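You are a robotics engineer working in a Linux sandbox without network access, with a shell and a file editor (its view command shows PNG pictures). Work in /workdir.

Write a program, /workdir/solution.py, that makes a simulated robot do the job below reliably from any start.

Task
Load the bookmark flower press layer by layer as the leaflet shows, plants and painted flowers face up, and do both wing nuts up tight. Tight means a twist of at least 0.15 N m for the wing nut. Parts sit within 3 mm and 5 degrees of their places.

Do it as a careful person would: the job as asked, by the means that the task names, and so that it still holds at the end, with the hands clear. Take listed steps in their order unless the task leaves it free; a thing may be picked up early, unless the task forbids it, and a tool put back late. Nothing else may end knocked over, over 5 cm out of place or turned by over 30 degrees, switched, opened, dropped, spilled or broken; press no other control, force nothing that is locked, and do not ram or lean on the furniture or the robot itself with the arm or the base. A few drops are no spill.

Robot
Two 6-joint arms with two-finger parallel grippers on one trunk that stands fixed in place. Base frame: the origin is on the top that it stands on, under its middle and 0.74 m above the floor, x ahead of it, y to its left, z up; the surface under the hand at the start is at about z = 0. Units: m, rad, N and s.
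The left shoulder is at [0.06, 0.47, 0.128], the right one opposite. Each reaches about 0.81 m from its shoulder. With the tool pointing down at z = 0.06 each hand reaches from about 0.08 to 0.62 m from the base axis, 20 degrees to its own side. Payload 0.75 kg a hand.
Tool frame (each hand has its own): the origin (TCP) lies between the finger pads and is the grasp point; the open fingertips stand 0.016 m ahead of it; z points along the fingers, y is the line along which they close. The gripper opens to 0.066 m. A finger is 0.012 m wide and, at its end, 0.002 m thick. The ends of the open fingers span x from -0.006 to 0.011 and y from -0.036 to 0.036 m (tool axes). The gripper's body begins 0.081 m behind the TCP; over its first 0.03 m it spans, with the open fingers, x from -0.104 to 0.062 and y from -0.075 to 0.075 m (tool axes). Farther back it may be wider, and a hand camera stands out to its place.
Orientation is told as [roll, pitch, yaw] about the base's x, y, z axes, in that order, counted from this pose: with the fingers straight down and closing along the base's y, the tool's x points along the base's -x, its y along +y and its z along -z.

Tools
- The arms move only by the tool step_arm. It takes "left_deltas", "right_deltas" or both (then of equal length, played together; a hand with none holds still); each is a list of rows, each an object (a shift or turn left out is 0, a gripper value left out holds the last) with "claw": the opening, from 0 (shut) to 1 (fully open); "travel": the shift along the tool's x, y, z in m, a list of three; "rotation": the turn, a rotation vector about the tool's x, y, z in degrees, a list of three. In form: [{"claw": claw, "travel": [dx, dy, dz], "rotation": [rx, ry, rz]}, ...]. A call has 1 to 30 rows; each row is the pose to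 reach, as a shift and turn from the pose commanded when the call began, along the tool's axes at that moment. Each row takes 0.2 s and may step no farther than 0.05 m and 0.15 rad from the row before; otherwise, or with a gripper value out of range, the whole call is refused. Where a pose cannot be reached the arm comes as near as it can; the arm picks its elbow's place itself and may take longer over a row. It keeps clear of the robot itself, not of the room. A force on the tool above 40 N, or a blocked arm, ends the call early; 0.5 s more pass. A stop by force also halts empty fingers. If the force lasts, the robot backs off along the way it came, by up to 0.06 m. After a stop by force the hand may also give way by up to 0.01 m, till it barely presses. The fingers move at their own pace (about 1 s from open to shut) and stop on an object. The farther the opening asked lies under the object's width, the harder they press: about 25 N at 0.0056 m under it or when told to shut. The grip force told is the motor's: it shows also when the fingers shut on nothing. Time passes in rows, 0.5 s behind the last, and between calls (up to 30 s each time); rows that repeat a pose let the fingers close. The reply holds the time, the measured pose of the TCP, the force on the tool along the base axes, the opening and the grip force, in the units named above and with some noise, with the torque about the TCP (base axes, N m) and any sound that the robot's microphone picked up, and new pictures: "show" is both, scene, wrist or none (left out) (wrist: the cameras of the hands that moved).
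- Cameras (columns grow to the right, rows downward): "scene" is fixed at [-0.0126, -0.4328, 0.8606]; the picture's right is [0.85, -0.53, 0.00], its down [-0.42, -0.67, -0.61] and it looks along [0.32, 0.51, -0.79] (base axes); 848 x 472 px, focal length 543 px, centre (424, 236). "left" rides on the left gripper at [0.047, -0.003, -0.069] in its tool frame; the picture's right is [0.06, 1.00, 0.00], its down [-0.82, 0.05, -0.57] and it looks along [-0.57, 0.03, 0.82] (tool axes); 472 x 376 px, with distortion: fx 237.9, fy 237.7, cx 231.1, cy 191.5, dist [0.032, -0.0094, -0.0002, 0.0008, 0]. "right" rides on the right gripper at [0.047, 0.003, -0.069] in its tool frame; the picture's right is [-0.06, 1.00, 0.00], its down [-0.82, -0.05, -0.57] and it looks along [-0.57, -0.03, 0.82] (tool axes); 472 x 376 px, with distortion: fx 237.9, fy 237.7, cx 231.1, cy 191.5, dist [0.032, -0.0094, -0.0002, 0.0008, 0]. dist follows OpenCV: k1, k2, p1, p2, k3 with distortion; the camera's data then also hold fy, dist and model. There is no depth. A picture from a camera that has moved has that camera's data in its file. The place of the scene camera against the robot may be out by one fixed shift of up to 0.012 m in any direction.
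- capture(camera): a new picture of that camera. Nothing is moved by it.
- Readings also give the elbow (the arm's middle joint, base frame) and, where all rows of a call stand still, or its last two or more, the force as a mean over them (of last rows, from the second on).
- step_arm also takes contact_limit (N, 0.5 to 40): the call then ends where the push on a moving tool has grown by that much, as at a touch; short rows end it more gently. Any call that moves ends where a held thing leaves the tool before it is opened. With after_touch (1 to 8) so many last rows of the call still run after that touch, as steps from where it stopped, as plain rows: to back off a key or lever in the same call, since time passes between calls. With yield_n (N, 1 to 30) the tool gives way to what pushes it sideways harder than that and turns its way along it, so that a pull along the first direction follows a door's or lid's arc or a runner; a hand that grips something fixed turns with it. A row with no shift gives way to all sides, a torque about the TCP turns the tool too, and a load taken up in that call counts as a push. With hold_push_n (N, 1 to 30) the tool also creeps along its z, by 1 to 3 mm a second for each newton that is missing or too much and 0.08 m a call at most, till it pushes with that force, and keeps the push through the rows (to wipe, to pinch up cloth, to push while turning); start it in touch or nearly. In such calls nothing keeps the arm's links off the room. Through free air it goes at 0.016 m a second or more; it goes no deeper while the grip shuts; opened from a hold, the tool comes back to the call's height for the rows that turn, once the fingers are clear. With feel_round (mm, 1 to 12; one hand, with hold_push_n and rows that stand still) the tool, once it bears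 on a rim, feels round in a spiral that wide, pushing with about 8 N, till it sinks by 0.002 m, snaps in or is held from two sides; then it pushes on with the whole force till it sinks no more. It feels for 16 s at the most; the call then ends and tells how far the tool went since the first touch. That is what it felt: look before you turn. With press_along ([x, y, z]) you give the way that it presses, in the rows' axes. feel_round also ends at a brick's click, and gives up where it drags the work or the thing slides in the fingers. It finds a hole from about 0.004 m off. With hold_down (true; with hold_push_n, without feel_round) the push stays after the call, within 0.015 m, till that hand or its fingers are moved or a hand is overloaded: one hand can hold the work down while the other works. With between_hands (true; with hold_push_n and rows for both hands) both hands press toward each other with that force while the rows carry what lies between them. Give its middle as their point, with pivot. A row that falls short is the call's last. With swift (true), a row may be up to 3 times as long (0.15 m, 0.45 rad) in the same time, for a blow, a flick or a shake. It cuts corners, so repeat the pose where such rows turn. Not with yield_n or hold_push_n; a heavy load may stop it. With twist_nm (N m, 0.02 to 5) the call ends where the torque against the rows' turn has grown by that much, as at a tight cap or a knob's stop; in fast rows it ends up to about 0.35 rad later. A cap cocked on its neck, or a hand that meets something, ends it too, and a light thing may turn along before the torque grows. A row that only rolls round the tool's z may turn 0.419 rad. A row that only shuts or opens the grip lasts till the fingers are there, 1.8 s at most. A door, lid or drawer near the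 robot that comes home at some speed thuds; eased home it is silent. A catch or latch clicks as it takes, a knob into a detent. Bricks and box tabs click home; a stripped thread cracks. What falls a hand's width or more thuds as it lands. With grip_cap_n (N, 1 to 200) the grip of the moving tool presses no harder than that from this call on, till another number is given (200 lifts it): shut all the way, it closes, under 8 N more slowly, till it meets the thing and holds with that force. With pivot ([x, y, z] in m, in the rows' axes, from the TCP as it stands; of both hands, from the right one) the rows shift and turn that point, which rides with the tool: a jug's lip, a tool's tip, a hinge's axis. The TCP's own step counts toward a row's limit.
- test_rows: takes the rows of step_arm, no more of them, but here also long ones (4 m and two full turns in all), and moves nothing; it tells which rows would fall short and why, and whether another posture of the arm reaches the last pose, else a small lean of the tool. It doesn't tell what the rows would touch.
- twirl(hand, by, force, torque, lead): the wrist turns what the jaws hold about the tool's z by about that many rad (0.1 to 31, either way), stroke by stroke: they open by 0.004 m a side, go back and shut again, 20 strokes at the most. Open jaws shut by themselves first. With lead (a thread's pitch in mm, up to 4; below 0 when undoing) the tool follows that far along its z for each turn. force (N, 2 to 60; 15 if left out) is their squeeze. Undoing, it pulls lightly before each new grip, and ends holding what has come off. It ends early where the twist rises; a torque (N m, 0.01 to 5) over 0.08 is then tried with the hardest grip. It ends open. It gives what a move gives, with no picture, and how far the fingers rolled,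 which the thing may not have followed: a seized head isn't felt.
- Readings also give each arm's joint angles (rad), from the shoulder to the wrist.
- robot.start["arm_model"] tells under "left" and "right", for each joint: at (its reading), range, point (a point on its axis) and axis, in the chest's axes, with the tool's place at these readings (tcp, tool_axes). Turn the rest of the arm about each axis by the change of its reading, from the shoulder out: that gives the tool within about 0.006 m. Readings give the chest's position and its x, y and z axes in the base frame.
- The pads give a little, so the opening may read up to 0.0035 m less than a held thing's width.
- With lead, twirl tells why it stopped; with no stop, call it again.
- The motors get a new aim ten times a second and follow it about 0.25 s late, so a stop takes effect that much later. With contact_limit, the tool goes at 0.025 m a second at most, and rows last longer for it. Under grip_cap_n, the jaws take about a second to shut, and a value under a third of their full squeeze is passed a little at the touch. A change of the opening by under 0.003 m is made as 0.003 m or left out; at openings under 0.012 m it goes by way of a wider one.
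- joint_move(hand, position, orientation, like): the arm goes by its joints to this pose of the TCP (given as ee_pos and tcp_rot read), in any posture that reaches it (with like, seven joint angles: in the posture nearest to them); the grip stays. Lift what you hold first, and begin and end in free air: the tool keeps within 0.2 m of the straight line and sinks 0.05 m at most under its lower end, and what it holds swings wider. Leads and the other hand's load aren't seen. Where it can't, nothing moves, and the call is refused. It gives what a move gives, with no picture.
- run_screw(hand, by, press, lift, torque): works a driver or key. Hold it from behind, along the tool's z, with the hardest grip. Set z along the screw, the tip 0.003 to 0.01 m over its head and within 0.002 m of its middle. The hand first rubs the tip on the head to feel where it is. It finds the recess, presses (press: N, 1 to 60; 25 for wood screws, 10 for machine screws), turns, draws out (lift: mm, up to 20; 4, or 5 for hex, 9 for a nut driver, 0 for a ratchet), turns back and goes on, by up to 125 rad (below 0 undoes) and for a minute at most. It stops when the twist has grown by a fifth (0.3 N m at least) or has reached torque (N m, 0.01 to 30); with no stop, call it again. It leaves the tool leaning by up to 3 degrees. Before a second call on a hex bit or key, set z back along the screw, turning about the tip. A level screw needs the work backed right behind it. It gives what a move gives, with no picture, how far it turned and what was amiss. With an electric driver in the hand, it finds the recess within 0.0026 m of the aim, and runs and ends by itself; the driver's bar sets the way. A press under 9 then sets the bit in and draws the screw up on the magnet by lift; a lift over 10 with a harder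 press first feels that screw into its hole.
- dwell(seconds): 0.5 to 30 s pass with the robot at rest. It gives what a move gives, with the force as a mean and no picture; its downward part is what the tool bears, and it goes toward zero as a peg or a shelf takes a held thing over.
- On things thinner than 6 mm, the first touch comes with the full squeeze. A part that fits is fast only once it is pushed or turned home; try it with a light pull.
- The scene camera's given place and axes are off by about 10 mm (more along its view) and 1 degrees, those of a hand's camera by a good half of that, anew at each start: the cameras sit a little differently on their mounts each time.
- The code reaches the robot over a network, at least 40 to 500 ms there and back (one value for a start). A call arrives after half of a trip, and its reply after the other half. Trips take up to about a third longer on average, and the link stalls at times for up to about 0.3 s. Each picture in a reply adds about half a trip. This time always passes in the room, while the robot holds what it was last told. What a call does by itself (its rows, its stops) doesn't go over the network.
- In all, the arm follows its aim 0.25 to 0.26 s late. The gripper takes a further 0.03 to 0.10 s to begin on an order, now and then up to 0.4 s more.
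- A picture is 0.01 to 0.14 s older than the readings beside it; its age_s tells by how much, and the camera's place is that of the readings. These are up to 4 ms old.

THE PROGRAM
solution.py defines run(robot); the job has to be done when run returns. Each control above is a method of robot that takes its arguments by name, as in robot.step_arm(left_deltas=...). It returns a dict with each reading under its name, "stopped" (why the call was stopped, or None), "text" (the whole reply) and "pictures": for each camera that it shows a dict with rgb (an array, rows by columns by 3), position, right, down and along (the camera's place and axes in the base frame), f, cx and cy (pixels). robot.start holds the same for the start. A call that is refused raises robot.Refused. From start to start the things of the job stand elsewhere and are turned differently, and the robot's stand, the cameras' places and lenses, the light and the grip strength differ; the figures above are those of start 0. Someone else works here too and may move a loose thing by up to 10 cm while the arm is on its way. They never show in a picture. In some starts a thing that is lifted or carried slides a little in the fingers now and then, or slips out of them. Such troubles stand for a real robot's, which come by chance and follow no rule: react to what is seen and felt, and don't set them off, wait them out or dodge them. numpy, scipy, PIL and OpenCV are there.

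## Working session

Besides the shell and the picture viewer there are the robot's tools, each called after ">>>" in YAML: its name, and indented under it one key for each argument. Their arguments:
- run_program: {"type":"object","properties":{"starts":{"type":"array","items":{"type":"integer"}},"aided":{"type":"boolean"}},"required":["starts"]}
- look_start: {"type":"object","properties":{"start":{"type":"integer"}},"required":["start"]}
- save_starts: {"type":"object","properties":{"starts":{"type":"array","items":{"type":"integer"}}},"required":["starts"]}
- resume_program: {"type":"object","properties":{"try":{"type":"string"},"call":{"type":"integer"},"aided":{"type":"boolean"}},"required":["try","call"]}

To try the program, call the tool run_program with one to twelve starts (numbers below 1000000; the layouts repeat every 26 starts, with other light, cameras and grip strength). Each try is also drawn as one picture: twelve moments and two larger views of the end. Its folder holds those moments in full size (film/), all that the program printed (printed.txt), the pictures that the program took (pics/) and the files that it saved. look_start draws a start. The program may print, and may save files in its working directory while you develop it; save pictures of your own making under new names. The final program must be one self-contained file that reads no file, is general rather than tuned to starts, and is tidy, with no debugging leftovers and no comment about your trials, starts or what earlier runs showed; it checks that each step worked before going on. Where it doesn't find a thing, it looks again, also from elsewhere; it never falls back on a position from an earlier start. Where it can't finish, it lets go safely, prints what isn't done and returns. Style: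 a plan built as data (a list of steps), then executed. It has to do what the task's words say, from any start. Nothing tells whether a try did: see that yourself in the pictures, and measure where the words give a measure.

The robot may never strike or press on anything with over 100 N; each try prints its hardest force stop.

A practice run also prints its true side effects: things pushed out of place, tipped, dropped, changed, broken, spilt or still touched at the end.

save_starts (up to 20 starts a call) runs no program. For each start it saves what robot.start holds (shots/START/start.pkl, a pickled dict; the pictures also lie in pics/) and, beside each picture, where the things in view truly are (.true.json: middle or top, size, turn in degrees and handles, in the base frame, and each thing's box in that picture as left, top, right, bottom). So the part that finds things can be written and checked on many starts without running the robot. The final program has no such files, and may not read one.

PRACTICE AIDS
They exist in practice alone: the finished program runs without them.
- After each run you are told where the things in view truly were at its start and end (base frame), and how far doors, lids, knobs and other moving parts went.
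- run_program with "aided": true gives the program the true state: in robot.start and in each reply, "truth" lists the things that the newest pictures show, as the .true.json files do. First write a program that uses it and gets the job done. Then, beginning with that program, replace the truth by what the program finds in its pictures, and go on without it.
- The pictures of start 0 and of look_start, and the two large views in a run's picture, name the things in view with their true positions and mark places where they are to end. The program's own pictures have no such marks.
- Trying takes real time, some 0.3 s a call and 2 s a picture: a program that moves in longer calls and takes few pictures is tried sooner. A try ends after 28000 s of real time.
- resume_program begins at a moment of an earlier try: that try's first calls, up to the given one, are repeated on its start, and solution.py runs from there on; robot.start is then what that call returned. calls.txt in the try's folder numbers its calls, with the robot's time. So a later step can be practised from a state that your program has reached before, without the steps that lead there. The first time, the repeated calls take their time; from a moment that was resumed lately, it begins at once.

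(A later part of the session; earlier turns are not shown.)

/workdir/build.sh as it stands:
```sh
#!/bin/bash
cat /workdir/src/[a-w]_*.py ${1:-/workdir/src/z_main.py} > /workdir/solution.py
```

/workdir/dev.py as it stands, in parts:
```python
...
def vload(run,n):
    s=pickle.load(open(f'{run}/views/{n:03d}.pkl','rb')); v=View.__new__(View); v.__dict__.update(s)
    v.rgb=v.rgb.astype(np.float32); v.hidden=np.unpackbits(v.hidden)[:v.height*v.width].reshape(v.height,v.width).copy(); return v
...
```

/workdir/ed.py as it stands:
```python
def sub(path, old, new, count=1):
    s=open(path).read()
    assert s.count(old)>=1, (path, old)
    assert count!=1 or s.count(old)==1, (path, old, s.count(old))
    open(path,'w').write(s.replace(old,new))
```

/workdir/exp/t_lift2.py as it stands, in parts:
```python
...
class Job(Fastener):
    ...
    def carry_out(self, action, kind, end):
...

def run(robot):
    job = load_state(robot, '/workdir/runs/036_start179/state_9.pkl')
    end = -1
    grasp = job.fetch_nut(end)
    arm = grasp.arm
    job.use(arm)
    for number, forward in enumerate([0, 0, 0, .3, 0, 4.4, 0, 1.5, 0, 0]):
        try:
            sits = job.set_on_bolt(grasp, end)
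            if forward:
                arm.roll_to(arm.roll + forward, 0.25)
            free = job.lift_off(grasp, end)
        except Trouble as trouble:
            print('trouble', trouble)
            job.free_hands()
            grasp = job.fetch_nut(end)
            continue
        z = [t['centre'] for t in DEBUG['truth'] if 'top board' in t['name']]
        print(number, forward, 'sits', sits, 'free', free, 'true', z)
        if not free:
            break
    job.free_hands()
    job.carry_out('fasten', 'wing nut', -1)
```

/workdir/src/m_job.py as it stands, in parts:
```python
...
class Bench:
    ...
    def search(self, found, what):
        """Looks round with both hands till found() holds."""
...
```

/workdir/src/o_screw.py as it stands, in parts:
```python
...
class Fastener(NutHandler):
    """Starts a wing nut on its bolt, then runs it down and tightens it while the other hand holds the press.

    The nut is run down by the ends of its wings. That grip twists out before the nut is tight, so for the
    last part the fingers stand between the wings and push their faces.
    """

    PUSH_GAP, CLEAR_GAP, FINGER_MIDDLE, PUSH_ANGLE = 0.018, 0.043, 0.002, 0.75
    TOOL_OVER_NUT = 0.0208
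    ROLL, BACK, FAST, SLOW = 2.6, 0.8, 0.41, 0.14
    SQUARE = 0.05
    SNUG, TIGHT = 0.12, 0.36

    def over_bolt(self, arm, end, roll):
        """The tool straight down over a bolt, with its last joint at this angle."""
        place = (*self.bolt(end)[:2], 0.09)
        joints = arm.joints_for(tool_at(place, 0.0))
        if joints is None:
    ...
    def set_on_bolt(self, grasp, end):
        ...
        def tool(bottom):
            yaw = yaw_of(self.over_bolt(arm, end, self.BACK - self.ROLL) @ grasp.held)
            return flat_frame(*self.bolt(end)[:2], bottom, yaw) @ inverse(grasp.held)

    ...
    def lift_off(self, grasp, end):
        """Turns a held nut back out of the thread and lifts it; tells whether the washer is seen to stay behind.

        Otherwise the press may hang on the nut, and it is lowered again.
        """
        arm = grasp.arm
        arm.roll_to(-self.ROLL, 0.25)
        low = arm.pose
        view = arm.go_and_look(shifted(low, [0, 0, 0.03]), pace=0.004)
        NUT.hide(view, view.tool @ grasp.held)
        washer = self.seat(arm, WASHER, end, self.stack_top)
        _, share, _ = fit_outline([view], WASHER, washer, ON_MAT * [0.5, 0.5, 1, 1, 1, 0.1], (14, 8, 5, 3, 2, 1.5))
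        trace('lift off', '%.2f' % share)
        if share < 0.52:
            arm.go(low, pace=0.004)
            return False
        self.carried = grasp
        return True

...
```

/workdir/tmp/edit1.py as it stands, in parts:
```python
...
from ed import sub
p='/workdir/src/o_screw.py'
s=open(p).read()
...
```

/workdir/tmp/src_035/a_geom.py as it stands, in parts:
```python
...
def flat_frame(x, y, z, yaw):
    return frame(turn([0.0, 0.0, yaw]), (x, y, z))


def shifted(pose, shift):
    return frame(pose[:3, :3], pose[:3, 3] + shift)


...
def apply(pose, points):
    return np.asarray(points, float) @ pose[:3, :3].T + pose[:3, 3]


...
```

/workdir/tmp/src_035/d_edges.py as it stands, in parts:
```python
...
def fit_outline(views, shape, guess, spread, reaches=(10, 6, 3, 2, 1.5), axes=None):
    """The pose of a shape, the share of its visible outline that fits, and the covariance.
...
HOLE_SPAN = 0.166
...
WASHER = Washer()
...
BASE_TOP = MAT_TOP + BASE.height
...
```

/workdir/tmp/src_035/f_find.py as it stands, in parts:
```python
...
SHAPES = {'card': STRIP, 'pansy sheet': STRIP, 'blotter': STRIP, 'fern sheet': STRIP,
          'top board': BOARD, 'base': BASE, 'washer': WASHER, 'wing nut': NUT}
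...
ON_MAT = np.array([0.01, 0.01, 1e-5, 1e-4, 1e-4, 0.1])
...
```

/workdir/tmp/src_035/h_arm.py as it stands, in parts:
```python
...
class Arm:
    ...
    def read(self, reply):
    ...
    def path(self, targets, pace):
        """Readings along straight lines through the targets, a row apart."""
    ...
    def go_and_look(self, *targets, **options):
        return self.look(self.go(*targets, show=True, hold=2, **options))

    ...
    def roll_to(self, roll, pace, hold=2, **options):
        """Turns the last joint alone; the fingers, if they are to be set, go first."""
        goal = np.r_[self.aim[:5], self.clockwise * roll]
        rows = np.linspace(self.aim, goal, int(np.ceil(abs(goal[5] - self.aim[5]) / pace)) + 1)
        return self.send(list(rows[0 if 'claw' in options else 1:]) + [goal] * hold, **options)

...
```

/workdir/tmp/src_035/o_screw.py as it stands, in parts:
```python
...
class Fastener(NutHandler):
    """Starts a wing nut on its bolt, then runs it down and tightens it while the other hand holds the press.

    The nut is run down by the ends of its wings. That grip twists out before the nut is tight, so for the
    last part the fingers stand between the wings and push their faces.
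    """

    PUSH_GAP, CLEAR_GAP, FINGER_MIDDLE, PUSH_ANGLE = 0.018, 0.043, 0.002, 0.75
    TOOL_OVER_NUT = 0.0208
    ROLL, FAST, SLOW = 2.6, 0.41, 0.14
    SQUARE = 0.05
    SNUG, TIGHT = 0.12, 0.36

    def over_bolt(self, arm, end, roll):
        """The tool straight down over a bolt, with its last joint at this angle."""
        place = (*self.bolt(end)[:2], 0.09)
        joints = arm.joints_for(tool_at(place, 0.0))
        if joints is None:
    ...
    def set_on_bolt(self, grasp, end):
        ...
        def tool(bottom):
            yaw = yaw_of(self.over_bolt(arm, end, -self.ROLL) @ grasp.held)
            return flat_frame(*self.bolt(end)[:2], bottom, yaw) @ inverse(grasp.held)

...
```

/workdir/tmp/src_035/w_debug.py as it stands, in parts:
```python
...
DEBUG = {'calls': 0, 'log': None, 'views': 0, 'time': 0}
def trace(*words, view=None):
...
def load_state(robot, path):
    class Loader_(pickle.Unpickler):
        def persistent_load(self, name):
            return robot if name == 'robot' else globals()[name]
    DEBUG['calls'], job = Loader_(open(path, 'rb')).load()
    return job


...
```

```bash
cd /workdir && grep -E "daim +-?0\.0 +-?0\.0 +-?0\.0 +-?0\.0 +-?0\.0 " runs/037_start179/joints.txt | cut -c1-250; grep -h "dipped\|press \[" runs/037_start179/trace.txt | cut -c1-130
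```

```text
c203 l n10 daim    0.0    0.0    0.0    0.0    0.0    0.0 | dq    0.0    0.0    0.0    0.0    0.0    0.0 | lag    3.8  -32.4   -0.3   -3.2    3.3   -2.0 | sag   -0.1  -22.3   -5.3   -1.5   -2.8    0.3 | gap 66.1 F [  9.8 -13.2   0.2]
c205 r n14 daim    0.0    0.0    0.0    0.0    0.0    0.0 | dq    0.0    0.0    0.0    0.0    0.0    0.0 | lag    0.2   -9.1    1.8   -0.5   -4.6    0.4 | sag    1.0  -15.9   -6.6    1.2   -0.7   -0.8 | gap 44.8 F [0.7 1.9 3.8]
c252 l n2 daim    0.0    0.0    0.0    0.0    0.0    0.0 | dq   -0.3    0.8    1.0   -0.0   -1.9   -0.3 | lag   -2.1   -6.1    3.9    1.7  -10.8   -1.6 | sag    0.0  -17.0   -7.0    0.0    0.0    0.0 | gap 30.0 F [ 0.  -1.8  4.4]
c312 r n4 daim    0.0    0.0    0.0    0.0    0.0  299.1 | dq   -0.3    1.2   -1.9    0.2    1.5  290.7 | lag    0.4   -8.6   -5.5    0.4   -0.4    9.3 | sag    0.5  -19.1   -5.5    1.2   -3.6    1.2 | gap 31.9 F [ -7.  -11.2  -1. ]
c313 r n7 daim    0.0    0.0    0.0    0.0    0.0 -1100.0 | dq    0.8    0.8   -1.0   -1.4    1.4 -1089.1 | lag   -0.5   -9.4   -4.5    1.9   -1.7   -1.6 | sag    0.5  -19.1   -5.5    1.2   -3.6    1.2 | gap 31.9 F [-3.7 -4.5 -0.4]
c334 r n4 daim    0.0    0.0    0.0    0.0    0.0  301.5 | dq   -0.2    0.2    0.3    0.6   -0.4  294.9 | lag   -0.6   -2.0   -7.3    2.6   -0.1    5.1 | sag   -0.7  -19.5   -7.4    3.2   -0.3   -1.4 | gap 31.9 F [-5.6 -5.   3.3]
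c337 r n6 daim    0.0    0.0    0.0    0.0    0.0 -792.3 | dq    1.4    1.9    0.4    0.1   -0.3 -791.2 | lag    2.7   -6.3   -4.8    3.9   -1.5    0.4 | sag   -0.7  -19.5   -7.8    3.2   -0.9   -1.4 | gap 31.9 F [-2.  -4.2  2.9]
c345 r n6 daim    0.0    0.0    0.0    0.0    0.0 -801.4 | dq   -0.5    1.8    0.8    1.0   -1.9 -795.4 | lag   -1.2   -8.5   -4.5   -0.9    2.1   -4.6 | sag   -1.0  -18.9   -5.7    1.1   -1.5   -0.2 | gap 31.9 F [-3.3 -3.   1.5]
c354 r n9 daim    0.0    0.0    0.0    0.0    0.0 1501.1 | dq   -0.4    1.6   -0.9    3.9    3.5 1490.7 | lag   -0.7   -9.1   -6.0   -2.0   -1.9    9.3 | sag   -1.1  -19.7   -6.7    1.4   -0.2   -0.5 | gap 31.9 F [2.6 3.1 4.7]
c357 r n10 daim    0.0    0.0    0.0    0.0    0.0 -1993.5 | dq   -0.3    0.4    3.1   -2.5   -9.1 -1986.6 | lag    3.4  -10.1   -2.6    0.7    1.6   -1.1 | sag   -1.1  -23.4   -7.1    1.4   -1.2   -0.5 | gap 31.9 F [1.5 1.8 2.4]
c369 r n20 daim    0.0    0.0    0.0    0.0    0.0 4400.1 | dq    2.7    4.5    0.1    2.9    4.4 4387.7 | lag   -2.9  -10.4   -5.7   -1.3   -5.5   12.3 | sag   -0.4  -20.1   -4.6    0.7   -3.6   -1.3 | gap 31.9 F [-2.8 -4.7  3.5]
c370 r n23 daim    0.0    0.0    0.0    0.0    0.0 -5200.0 | dq   -2.9    2.1   -1.8   -3.5   -5.2 -5187.9 | lag   -0.0  -12.6   -3.9    2.2   -0.3    0.2 | sag   -0.4  -20.1   -4.6    0.7   -3.6   -1.3 | gap 31.9 F [-1.5 -1.8  1.8]
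c380 r n2 daim    0.0    0.0    0.0    0.0    0.0    0.0 | dq    0.1    5.2   -2.5   -0.1    1.8    0.1 | lag   -2.8   -6.1   -6.6    2.1   -1.9   -0.8 | sag    0.5  -16.4   -8.4   -1.4    0.3    1.5 | gap 45.2 F [ 0.2 -1.   4.5]
c406 r n3 daim    0.0    0.0    0.0    0.0    0.0   97.8 | dq    0.2    1.0   -1.0   -1.3    1.2   95.7 | lag   -0.0   -3.6   -5.9    1.7   -0.2    4.3 | sag   -0.0  -19.6   -4.4    0.4   -1.6    1.9 | gap 31.9 F [-6.5 -7.2  3.2]
c407 r n5 daim    0.0    0.0    0.0    0.0    0.0 -500.0 | dq    1.6    2.1   -4.1    1.6    3.6 -493.4 | lag   -1.6   -5.7   -1.8    0.2   -3.8   -2.3 | sag   -0.0  -19.6   -4.4    0.4   -1.6    1.9 | gap 31.9 F [-1.  -0.5  6.5]
c422 r n3 daim    0.0    0.0    0.0    0.0    0.0   96.8 | dq    0.6   -0.4    0.9   -0.4   -1.6   90.8 | lag   -0.3   -2.8   -5.7    1.3   -0.5    9.2 | sag    0.5  -19.1   -4.1    0.5   -1.7    3.6 | gap 31.9 F [-4.4 -4.7  3.1]
c425 r n5 daim    0.0    0.0    0.0    0.0    0.0 -588.4 | dq    1.3    1.1    0.9   -0.2   -1.1 -557.3 | lag    2.1   -5.6   -7.7    2.0   -2.0  -28.4 | sag    2.8  -19.1   -8.4    0.5   -1.0    3.9 | gap 31.9 F [-6.  -8.1  0.1]
c226 t468 press [-13.2  -0.3] 0.75 [-14.8   0.2] 90.17 0.72 ['0.24', '0.72']
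c230 t0 dipped [-1.6 -0.1 -1.4] [ 96.9 -11.9] [-4.1 -5.   1.5]
c232 t477 press [-14.4  -0.8] 0.80 [-15.   -0.9] 89.95 1.00 ['1.00', '1.00', '1.00']
c241 t0 dipped [-1.5  1.1 -2.1] [ 84.8 -40.9] [-3.6 -4.3  3.4]
c303 t680 press [-11.6  -1. ] 0.82 [-14.3  -0.5] 89.29 0.80 ['0.25', '0.80']
c311 t0 dipped [-0.4  0.5 -2.5] [21.1 -6.5] [-3.7 -5.6  1.7]
c315 t700 press [-11.7  -0.9] 0.90 [-13.7  -0.5] 89.21 0.82 ['0.29', '0.82']
c324 t0 dipped [ 0.4  0.6 -2.6] [20.9 -3.3] [-3.9 -6.7  4.2]
c326 t716 press [-10.5  -5.4] 0.84 [-13.1  -4.9] 88.17 0.76 ['0.20', '0.76']
c333 t0 dipped [-0.4  1.  -2.1] [29.8  0.2] [-3.7 -3.7  4.4]
c339 t738 press [-8.4 -5. ] 0.77 [-11.4  -6. ] 88.67 0.82 ['0.68', '0.82']
c344 t0 dipped [-0.381  0.9   -0.588] [16.8  0.9] [1.1 1.2 3. ]
c347 t752 press [-7.3 -5.3] 0.79 [-9.9 -5.7] 87.82 0.69 ['0.15', '0.69']
c353 t0 dipped [ 0.1  0.4 -2.8] [-11.8   9.1] [-2.2 -2.8  2.1]
c359 t774 press [-3.9 -6. ] 0.83 [-6.7 -6.5] 86.92 0.79 ['0.20', '0.79']
c368 t0 dipped [ 1.4  0.4 -2.8] [-4.   3.3] [-0.1 -0.4  3.3]
c385 t842 press [-1.1 -6.7] 0.74 [-1.8 -6.5] 85.20 0.81 ['0.81', '0.81']
c396 t0 dipped [ 1.4  0.5 -2.7] [ 7.2 -6.1] [-2.7 -3.5  3.6]
c398 t860 press [ 3.  -9.5] 0.86 [ 0.3 -9.8] 84.62 0.80 ['0.80', '0.79']
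c405 t0 dipped [ 1.   0.7 -1.2] [ 6.7 17. ] [-2.  -1.3  4.4]
c409 t878 press [ 4.1 -9.8] 0.84 [  2.2 -10. ] 83.38 0.68 ['0.26', '0.68']
c421 t0 dipped [-0.3  0.  -1.1] [41.5 -5.4] [-1.7 -1.8  6.5]
c427 t906 press [ 18.5 -16. ] 0.45 [ 17.2 -15.3] 89.72 0.30 ['0.30', '0.30']
```

```bash
cd /workdir && cat > tmp/edit2.py <<'EOF'
import sys
sys.path.insert(0,'/workdir')
from ed import sub
p='/workdir/src/o_screw.py'
sub(p,'''        """Turns a held nut back out of the thread and lifts it; tells whether the washer is seen to stay behind.

        Otherwise the press may hang on the nut, and it is lowered again.
        """
        arm = grasp.arm
        arm.roll_to(-self.ROLL, 0.25)
        low = arm.pose
        view = arm.go_and_look(shifted(low, [0, 0, 0.03]), pace=0.004)
''','''        """Lifts a held nut off the bolt's tip; tells whether the washer is seen to stay behind.

        Otherwise the thread may have caught, with the press hanging on the nut, and it is lowered again.
        """
        arm, low = grasp.arm, grasp.arm.pose
        view = arm.go_and_look(shifted(low, [0, 0, 0.025]), pace=0.004)
''')
sub(p,"ROLL, BACK, FAST, SLOW = 2.6, 0.8, 0.41, 0.14","ROLL, FAST, SLOW = 2.6, 0.41, 0.14")
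sub(p,"self.over_bolt(arm, end, self.BACK - self.ROLL)","self.over_bolt(arm, end, -self.ROLL)")
EOF
python tmp/edit2.py; ls tmp/*.py exp/ | tr '\n' ' '; grep -l "0.52\|(14, *8, *5" tmp/*.py exp/*.py
```

```text
tmp/before.py tmp/e_a.py tmp/edit.py tmp/edit1.py tmp/edit2.py tmp/final.py tmp/solution_026.py tmp/t_a.py tmp/t_b.py tmp/t_c.py  exp/: e10.py e11.py e12.py e13.py e14.py e15.py e16.py e17.py e18.py e19.py e2.py e20.py e21.py e22.py e23.py e3.py e4.py e5.py e6.py e7.py e8.py e9.py t_drop.py t_drop2.py t_lift.py t_lift2.py t_stand.py tmp/edit1.py
```

```bash
cd /workdir && cat > tmp/t_d.py <<'EOF'
import re
from dev import *
run='runs/037_start179'
tr=open(run+'/trace.txt').read().split('\n')
press=None; out=[]
hang={58,69,94}
want={16,21,48,53,58,59,64,69,70,75,84,89,94,95}
for l in tr:
    m=re.search(r'press \[.*?\] [\d.]+ \[(.*?)\] ([\d.-]+) ([\d.]+)',l)
    if m and float(m.group(3))>=.4: press=flat_frame(*np.array(m.group(1).split(),float)/1e3,BASE_TOP,np.radians(float(m.group(2))))
    m=re.search(r' v(\d+) look',l)
    if m and int(m.group(1)) in want:
        n=int(m.group(1)); v=vload(run,n)
        top=BASE_TOP+sum(SHAPES[k].height for k in ['card','pansy sheet','blotter','card','fern sheet','blotter','top board'])
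        b=apply(press,[-HOLE_SPAN/2,0,0])
        w=flat_frame(*b[:2],top+WASHER.height,np.pi/4)
        p,s,_=fit_outline([v],WASHER,w,ON_MAT*[0.5,0.5,1,1,1,0.1],(14,8,5,3,2,1.5))
        print(n,'HANG' if n in hang else 'free','%.2f'%s,(p-w)[:3,3]*1e3, 'hidden',v.hidden.mean().round(3))
EOF
PYTHONPATH=. python tmp/t_d.py
```

```text
Traceback (most recent call last):
  File "/workdir/tmp/t_d.py", line 2, in <module>
    from dev import *
  File "/workdir/dev.py", line 2, in <module>
    for f in sorted(glob.glob('/workdir/src/[a-w]_*.py')): exec(compile(open(f).read(),f,'exec'))
                                                           ~~~~^^^^^^^^^^^^^^^^^^^^^^^^^^^^^^^^^^
  File "/workdir/src/a_geom.py", line 11, in <module>
    import cv2
ModuleNotFoundError: No module named 'cv2'
```

```bash
cd /workdir && echo $PYTHONPATH; PYTHONPATH=.:$PYTHONPATH python tmp/t_d.py
```

```text
16 free 0.62 [-0.9046 -0.9079 -0.    ] hidden 0.369
21 free 0.57 [-0.8651  0.7403 -0.    ] hidden 0.369
48 free 0.56 [ 0.0255  0.1604 -0.    ] hidden 0.369
53 free 0.26 [ 0.2001  2.4712 -0.    ] hidden 0.369
58 HANG 0.22 [1.1929 0.0474 0.    ] hidden 0.369
59 free 0.62 [ 2.3268 -0.9447 -0.    ] hidden 0.369
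64 free 0.58 [ 0.0135  0.5347 -0.0001] hidden 0.369
69 HANG 0.33 [-0.8053  1.7578  0.    ] hidden 0.369
70 free 0.62 [ 1.5212 -0.5325 -0.    ] hidden 0.369
75 free 0.54 [ 2.066  0.13  -0.   ] hidden 0.369
84 free 0.64 [ 0.5435 -2.9592 -0.    ] hidden 0.37
89 free 0.60 [-0.2921  0.2142 -0.    ] hidden 0.37
94 HANG 0.17 [1.332  1.3733 0.    ] hidden 0.37
95 free 0.14 [ 0.279   1.9126 -0.    ] hidden 0.37
```

```bash
cd /workdir && python - <<'EOF'
from ed import sub
sub('/workdir/src/o_screw.py',"shifted(low, [0, 0, 0.025]), pace=0.004","shifted(low, [0, 0, 0.03]), pace=0.004")
s=open('/workdir/exp/t_lift2.py').read()
a=s.index('def run(robot):')
s=s[:a]+'''def run(robot):
    job = load_state(robot, '/workdir/runs/036_start179/state_9.pkl')
    end = -1
    real, count = job.set_on_bolt, [0]

    def picky(grasp, end):
        sits = real(grasp, end)
        count[0] += 1
        print('dip', count[0], 'sits', sits, [t['centre'] for t in DEBUG['truth'] if 'top board' in t['name']])
        if count[0] == 4:
            grasp.arm.roll_to(grasp.arm.roll + 0.3, 0.25)
        return False if count[0] <= 4 else sits

    job.set_on_bolt = picky
    job.carry_out('fasten', 'wing nut', -1)
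'''
open('/workdir/exp/t_lift2.py','w').write(s)
EOF
./build.sh exp/t_lift2.py
```

```text
(no output)
```

>>> resume_program:
  try: "036_start179"
  call: 202
  aided: true

```text
start 179: the program ran to its end; ended at 696 s after 132 calls; force stops 0; side effects: none; picture: runs/039_start179/film.png
truly, at the start (base frame, m): corrugated card middle [0.275, 0.24, 0.019], turned -90.0 degrees; pansy sheet middle [0.37, -0.27, 0.019], turned -90.0 degrees; pink blotter middle [0.465, 0.24, 0.019], turned -90.0 degrees; corrugated card middle [0.465, -0.27, 0.019], turned -90.0 degrees; fern sheet middle [0.37, 0.24, 0.019], turned -90.0 degrees; pink blotter middle [0.275, -0.27, 0.019], turned -90.0 degrees; painted top board middle [0.47, -0.015, 0.014], turned -90.0 degrees; washer middle [0.26, 0.01, 0.018], turned -90.0 degrees; washer middle [0.26, -0.04, 0.018], turned -90.0 degrees; wing nut middle [0.207, 0.09, 0.007], turned -174.0 degrees; wing nut middle [0.293, -0.076, 0.015], turned -91.0 degrees; press base middle [0.36, -0.015, 0.038], turned -90.0 degrees; blue project board middle [0.375, -0.015, 0.009], turned -90.0 degrees; leaflet middle [0.635, -0.015, 0.133], turned -90.0 degrees; coloured pencil middle [0.631, 0.461, 0.09], turned -160.0 degrees; coloured pencil middle [0.663, 0.447, 0.084], turned -70.0 degrees
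truly, at the end (base frame, m): pansy sheet middle [0.359, -0.02, 0.029], turned -90.0 degrees; corrugated card middle [0.36, -0.02, 0.037], turned -90.0 degrees; fern sheet middle [0.36, -0.02, 0.041], turned -90.0 degrees; pink blotter middle [0.359, -0.02, 0.033], turned -90.0 degrees; painted top board middle [0.36, -0.02, 0.053], turned -90.0 degrees; washer middle [0.359, 0.063, 0.06], turned -150.0 degrees; washer middle [0.36, -0.103, 0.059], turned -60.0 degrees; wing nut middle [0.206, 0.09, 0.007], turned -176.0 degrees; wing nut middle [0.359, -0.102, 0.069], turned 85.0 degrees; press base middle [0.359, -0.019, 0.038], turned -90.0 degrees; blue project board middle [0.375, -0.015, 0.009], turned -90.0 degrees; leaflet middle [0.635, -0.015, 0.133], turned -90.0 degrees
dip 1 sits False [[0.361, -0.015, 0.052]]
dip 2 sits True [[0.361, -0.015, 0.052]]
dip 3 sits True [[0.36, -0.015, 0.052]]
dip 4 sits True [[0.359, -0.018, 0.052]]
The right wing nut is tight with 0.38 N m.
```

```bash
cd /workdir && grep "dipped\|lift off\|started\|press \[\|TROUBLE" runs/039_start179/trace.txt | cut -c1-150; ./build.sh; python final.py tmp/final_check.py; rm -rf tmp/src_040; cp -r src tmp/src_040
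```

```text
c226 t463 press [-16.1  -0.2] 1.00 [-15.5   0.4] 90.57 1.00 ['1.00', '1.00', '1.00']
c231 t0 dipped [-1.2 -0.3 -1.8] [64.5 20.4] [-1.7 -1.5  2.6]
c232 t473 lift off 0.80
c233 t474 press [-13.6  -0.2] 0.68 [-14.8   1.2] 89.98 1.00 ['1.00', '1.00', '1.00']
c239 t0 dipped [-0.3  1.  -0.9] [ -1.8 -16.2] [-3.2 -3.8  1.4]
c240 t485 lift off 0.81
c241 t487 press [-17.4  -0.1] 0.67 [-17.8  -0.2] 91.09 1.00 ['1.00', '1.00']
c251 t0 dipped [ 0.8  0.3 -3. ] [10.4 -0.2] [-3.5 -5.8  4.6]
c252 t503 lift off 0.83
c253 t504 press [-16.6  -2.9] 0.91 [-16.5  -2.7] 90.42 1.00 ['1.00', '1.00', '1.00']
c259 t0 dipped [-1.  -0.3 -3.7] [6.6 6.8] [-6.8 -8.8 -0.5]
c261 t518 lift off 0.25
c263 t525 started [ 0.6 -2.2 -2.5] [-33.9  11.5] [-5.  -8.1 -2. ] -0.005658012090990351
c265 t533 press [-15.5  -5.3] 0.94 [-15.5  -4.8] 90.50 0.98 ['0.98', '0.98', '0.90']
c334 t0 press [-14.9  -6.6] 0.89 [-14.9  -6.6] 90.29 0.00 ['0.00', '0.00', '0.00']
never used lay
never used fasten
undefined set() 2617 lines
```

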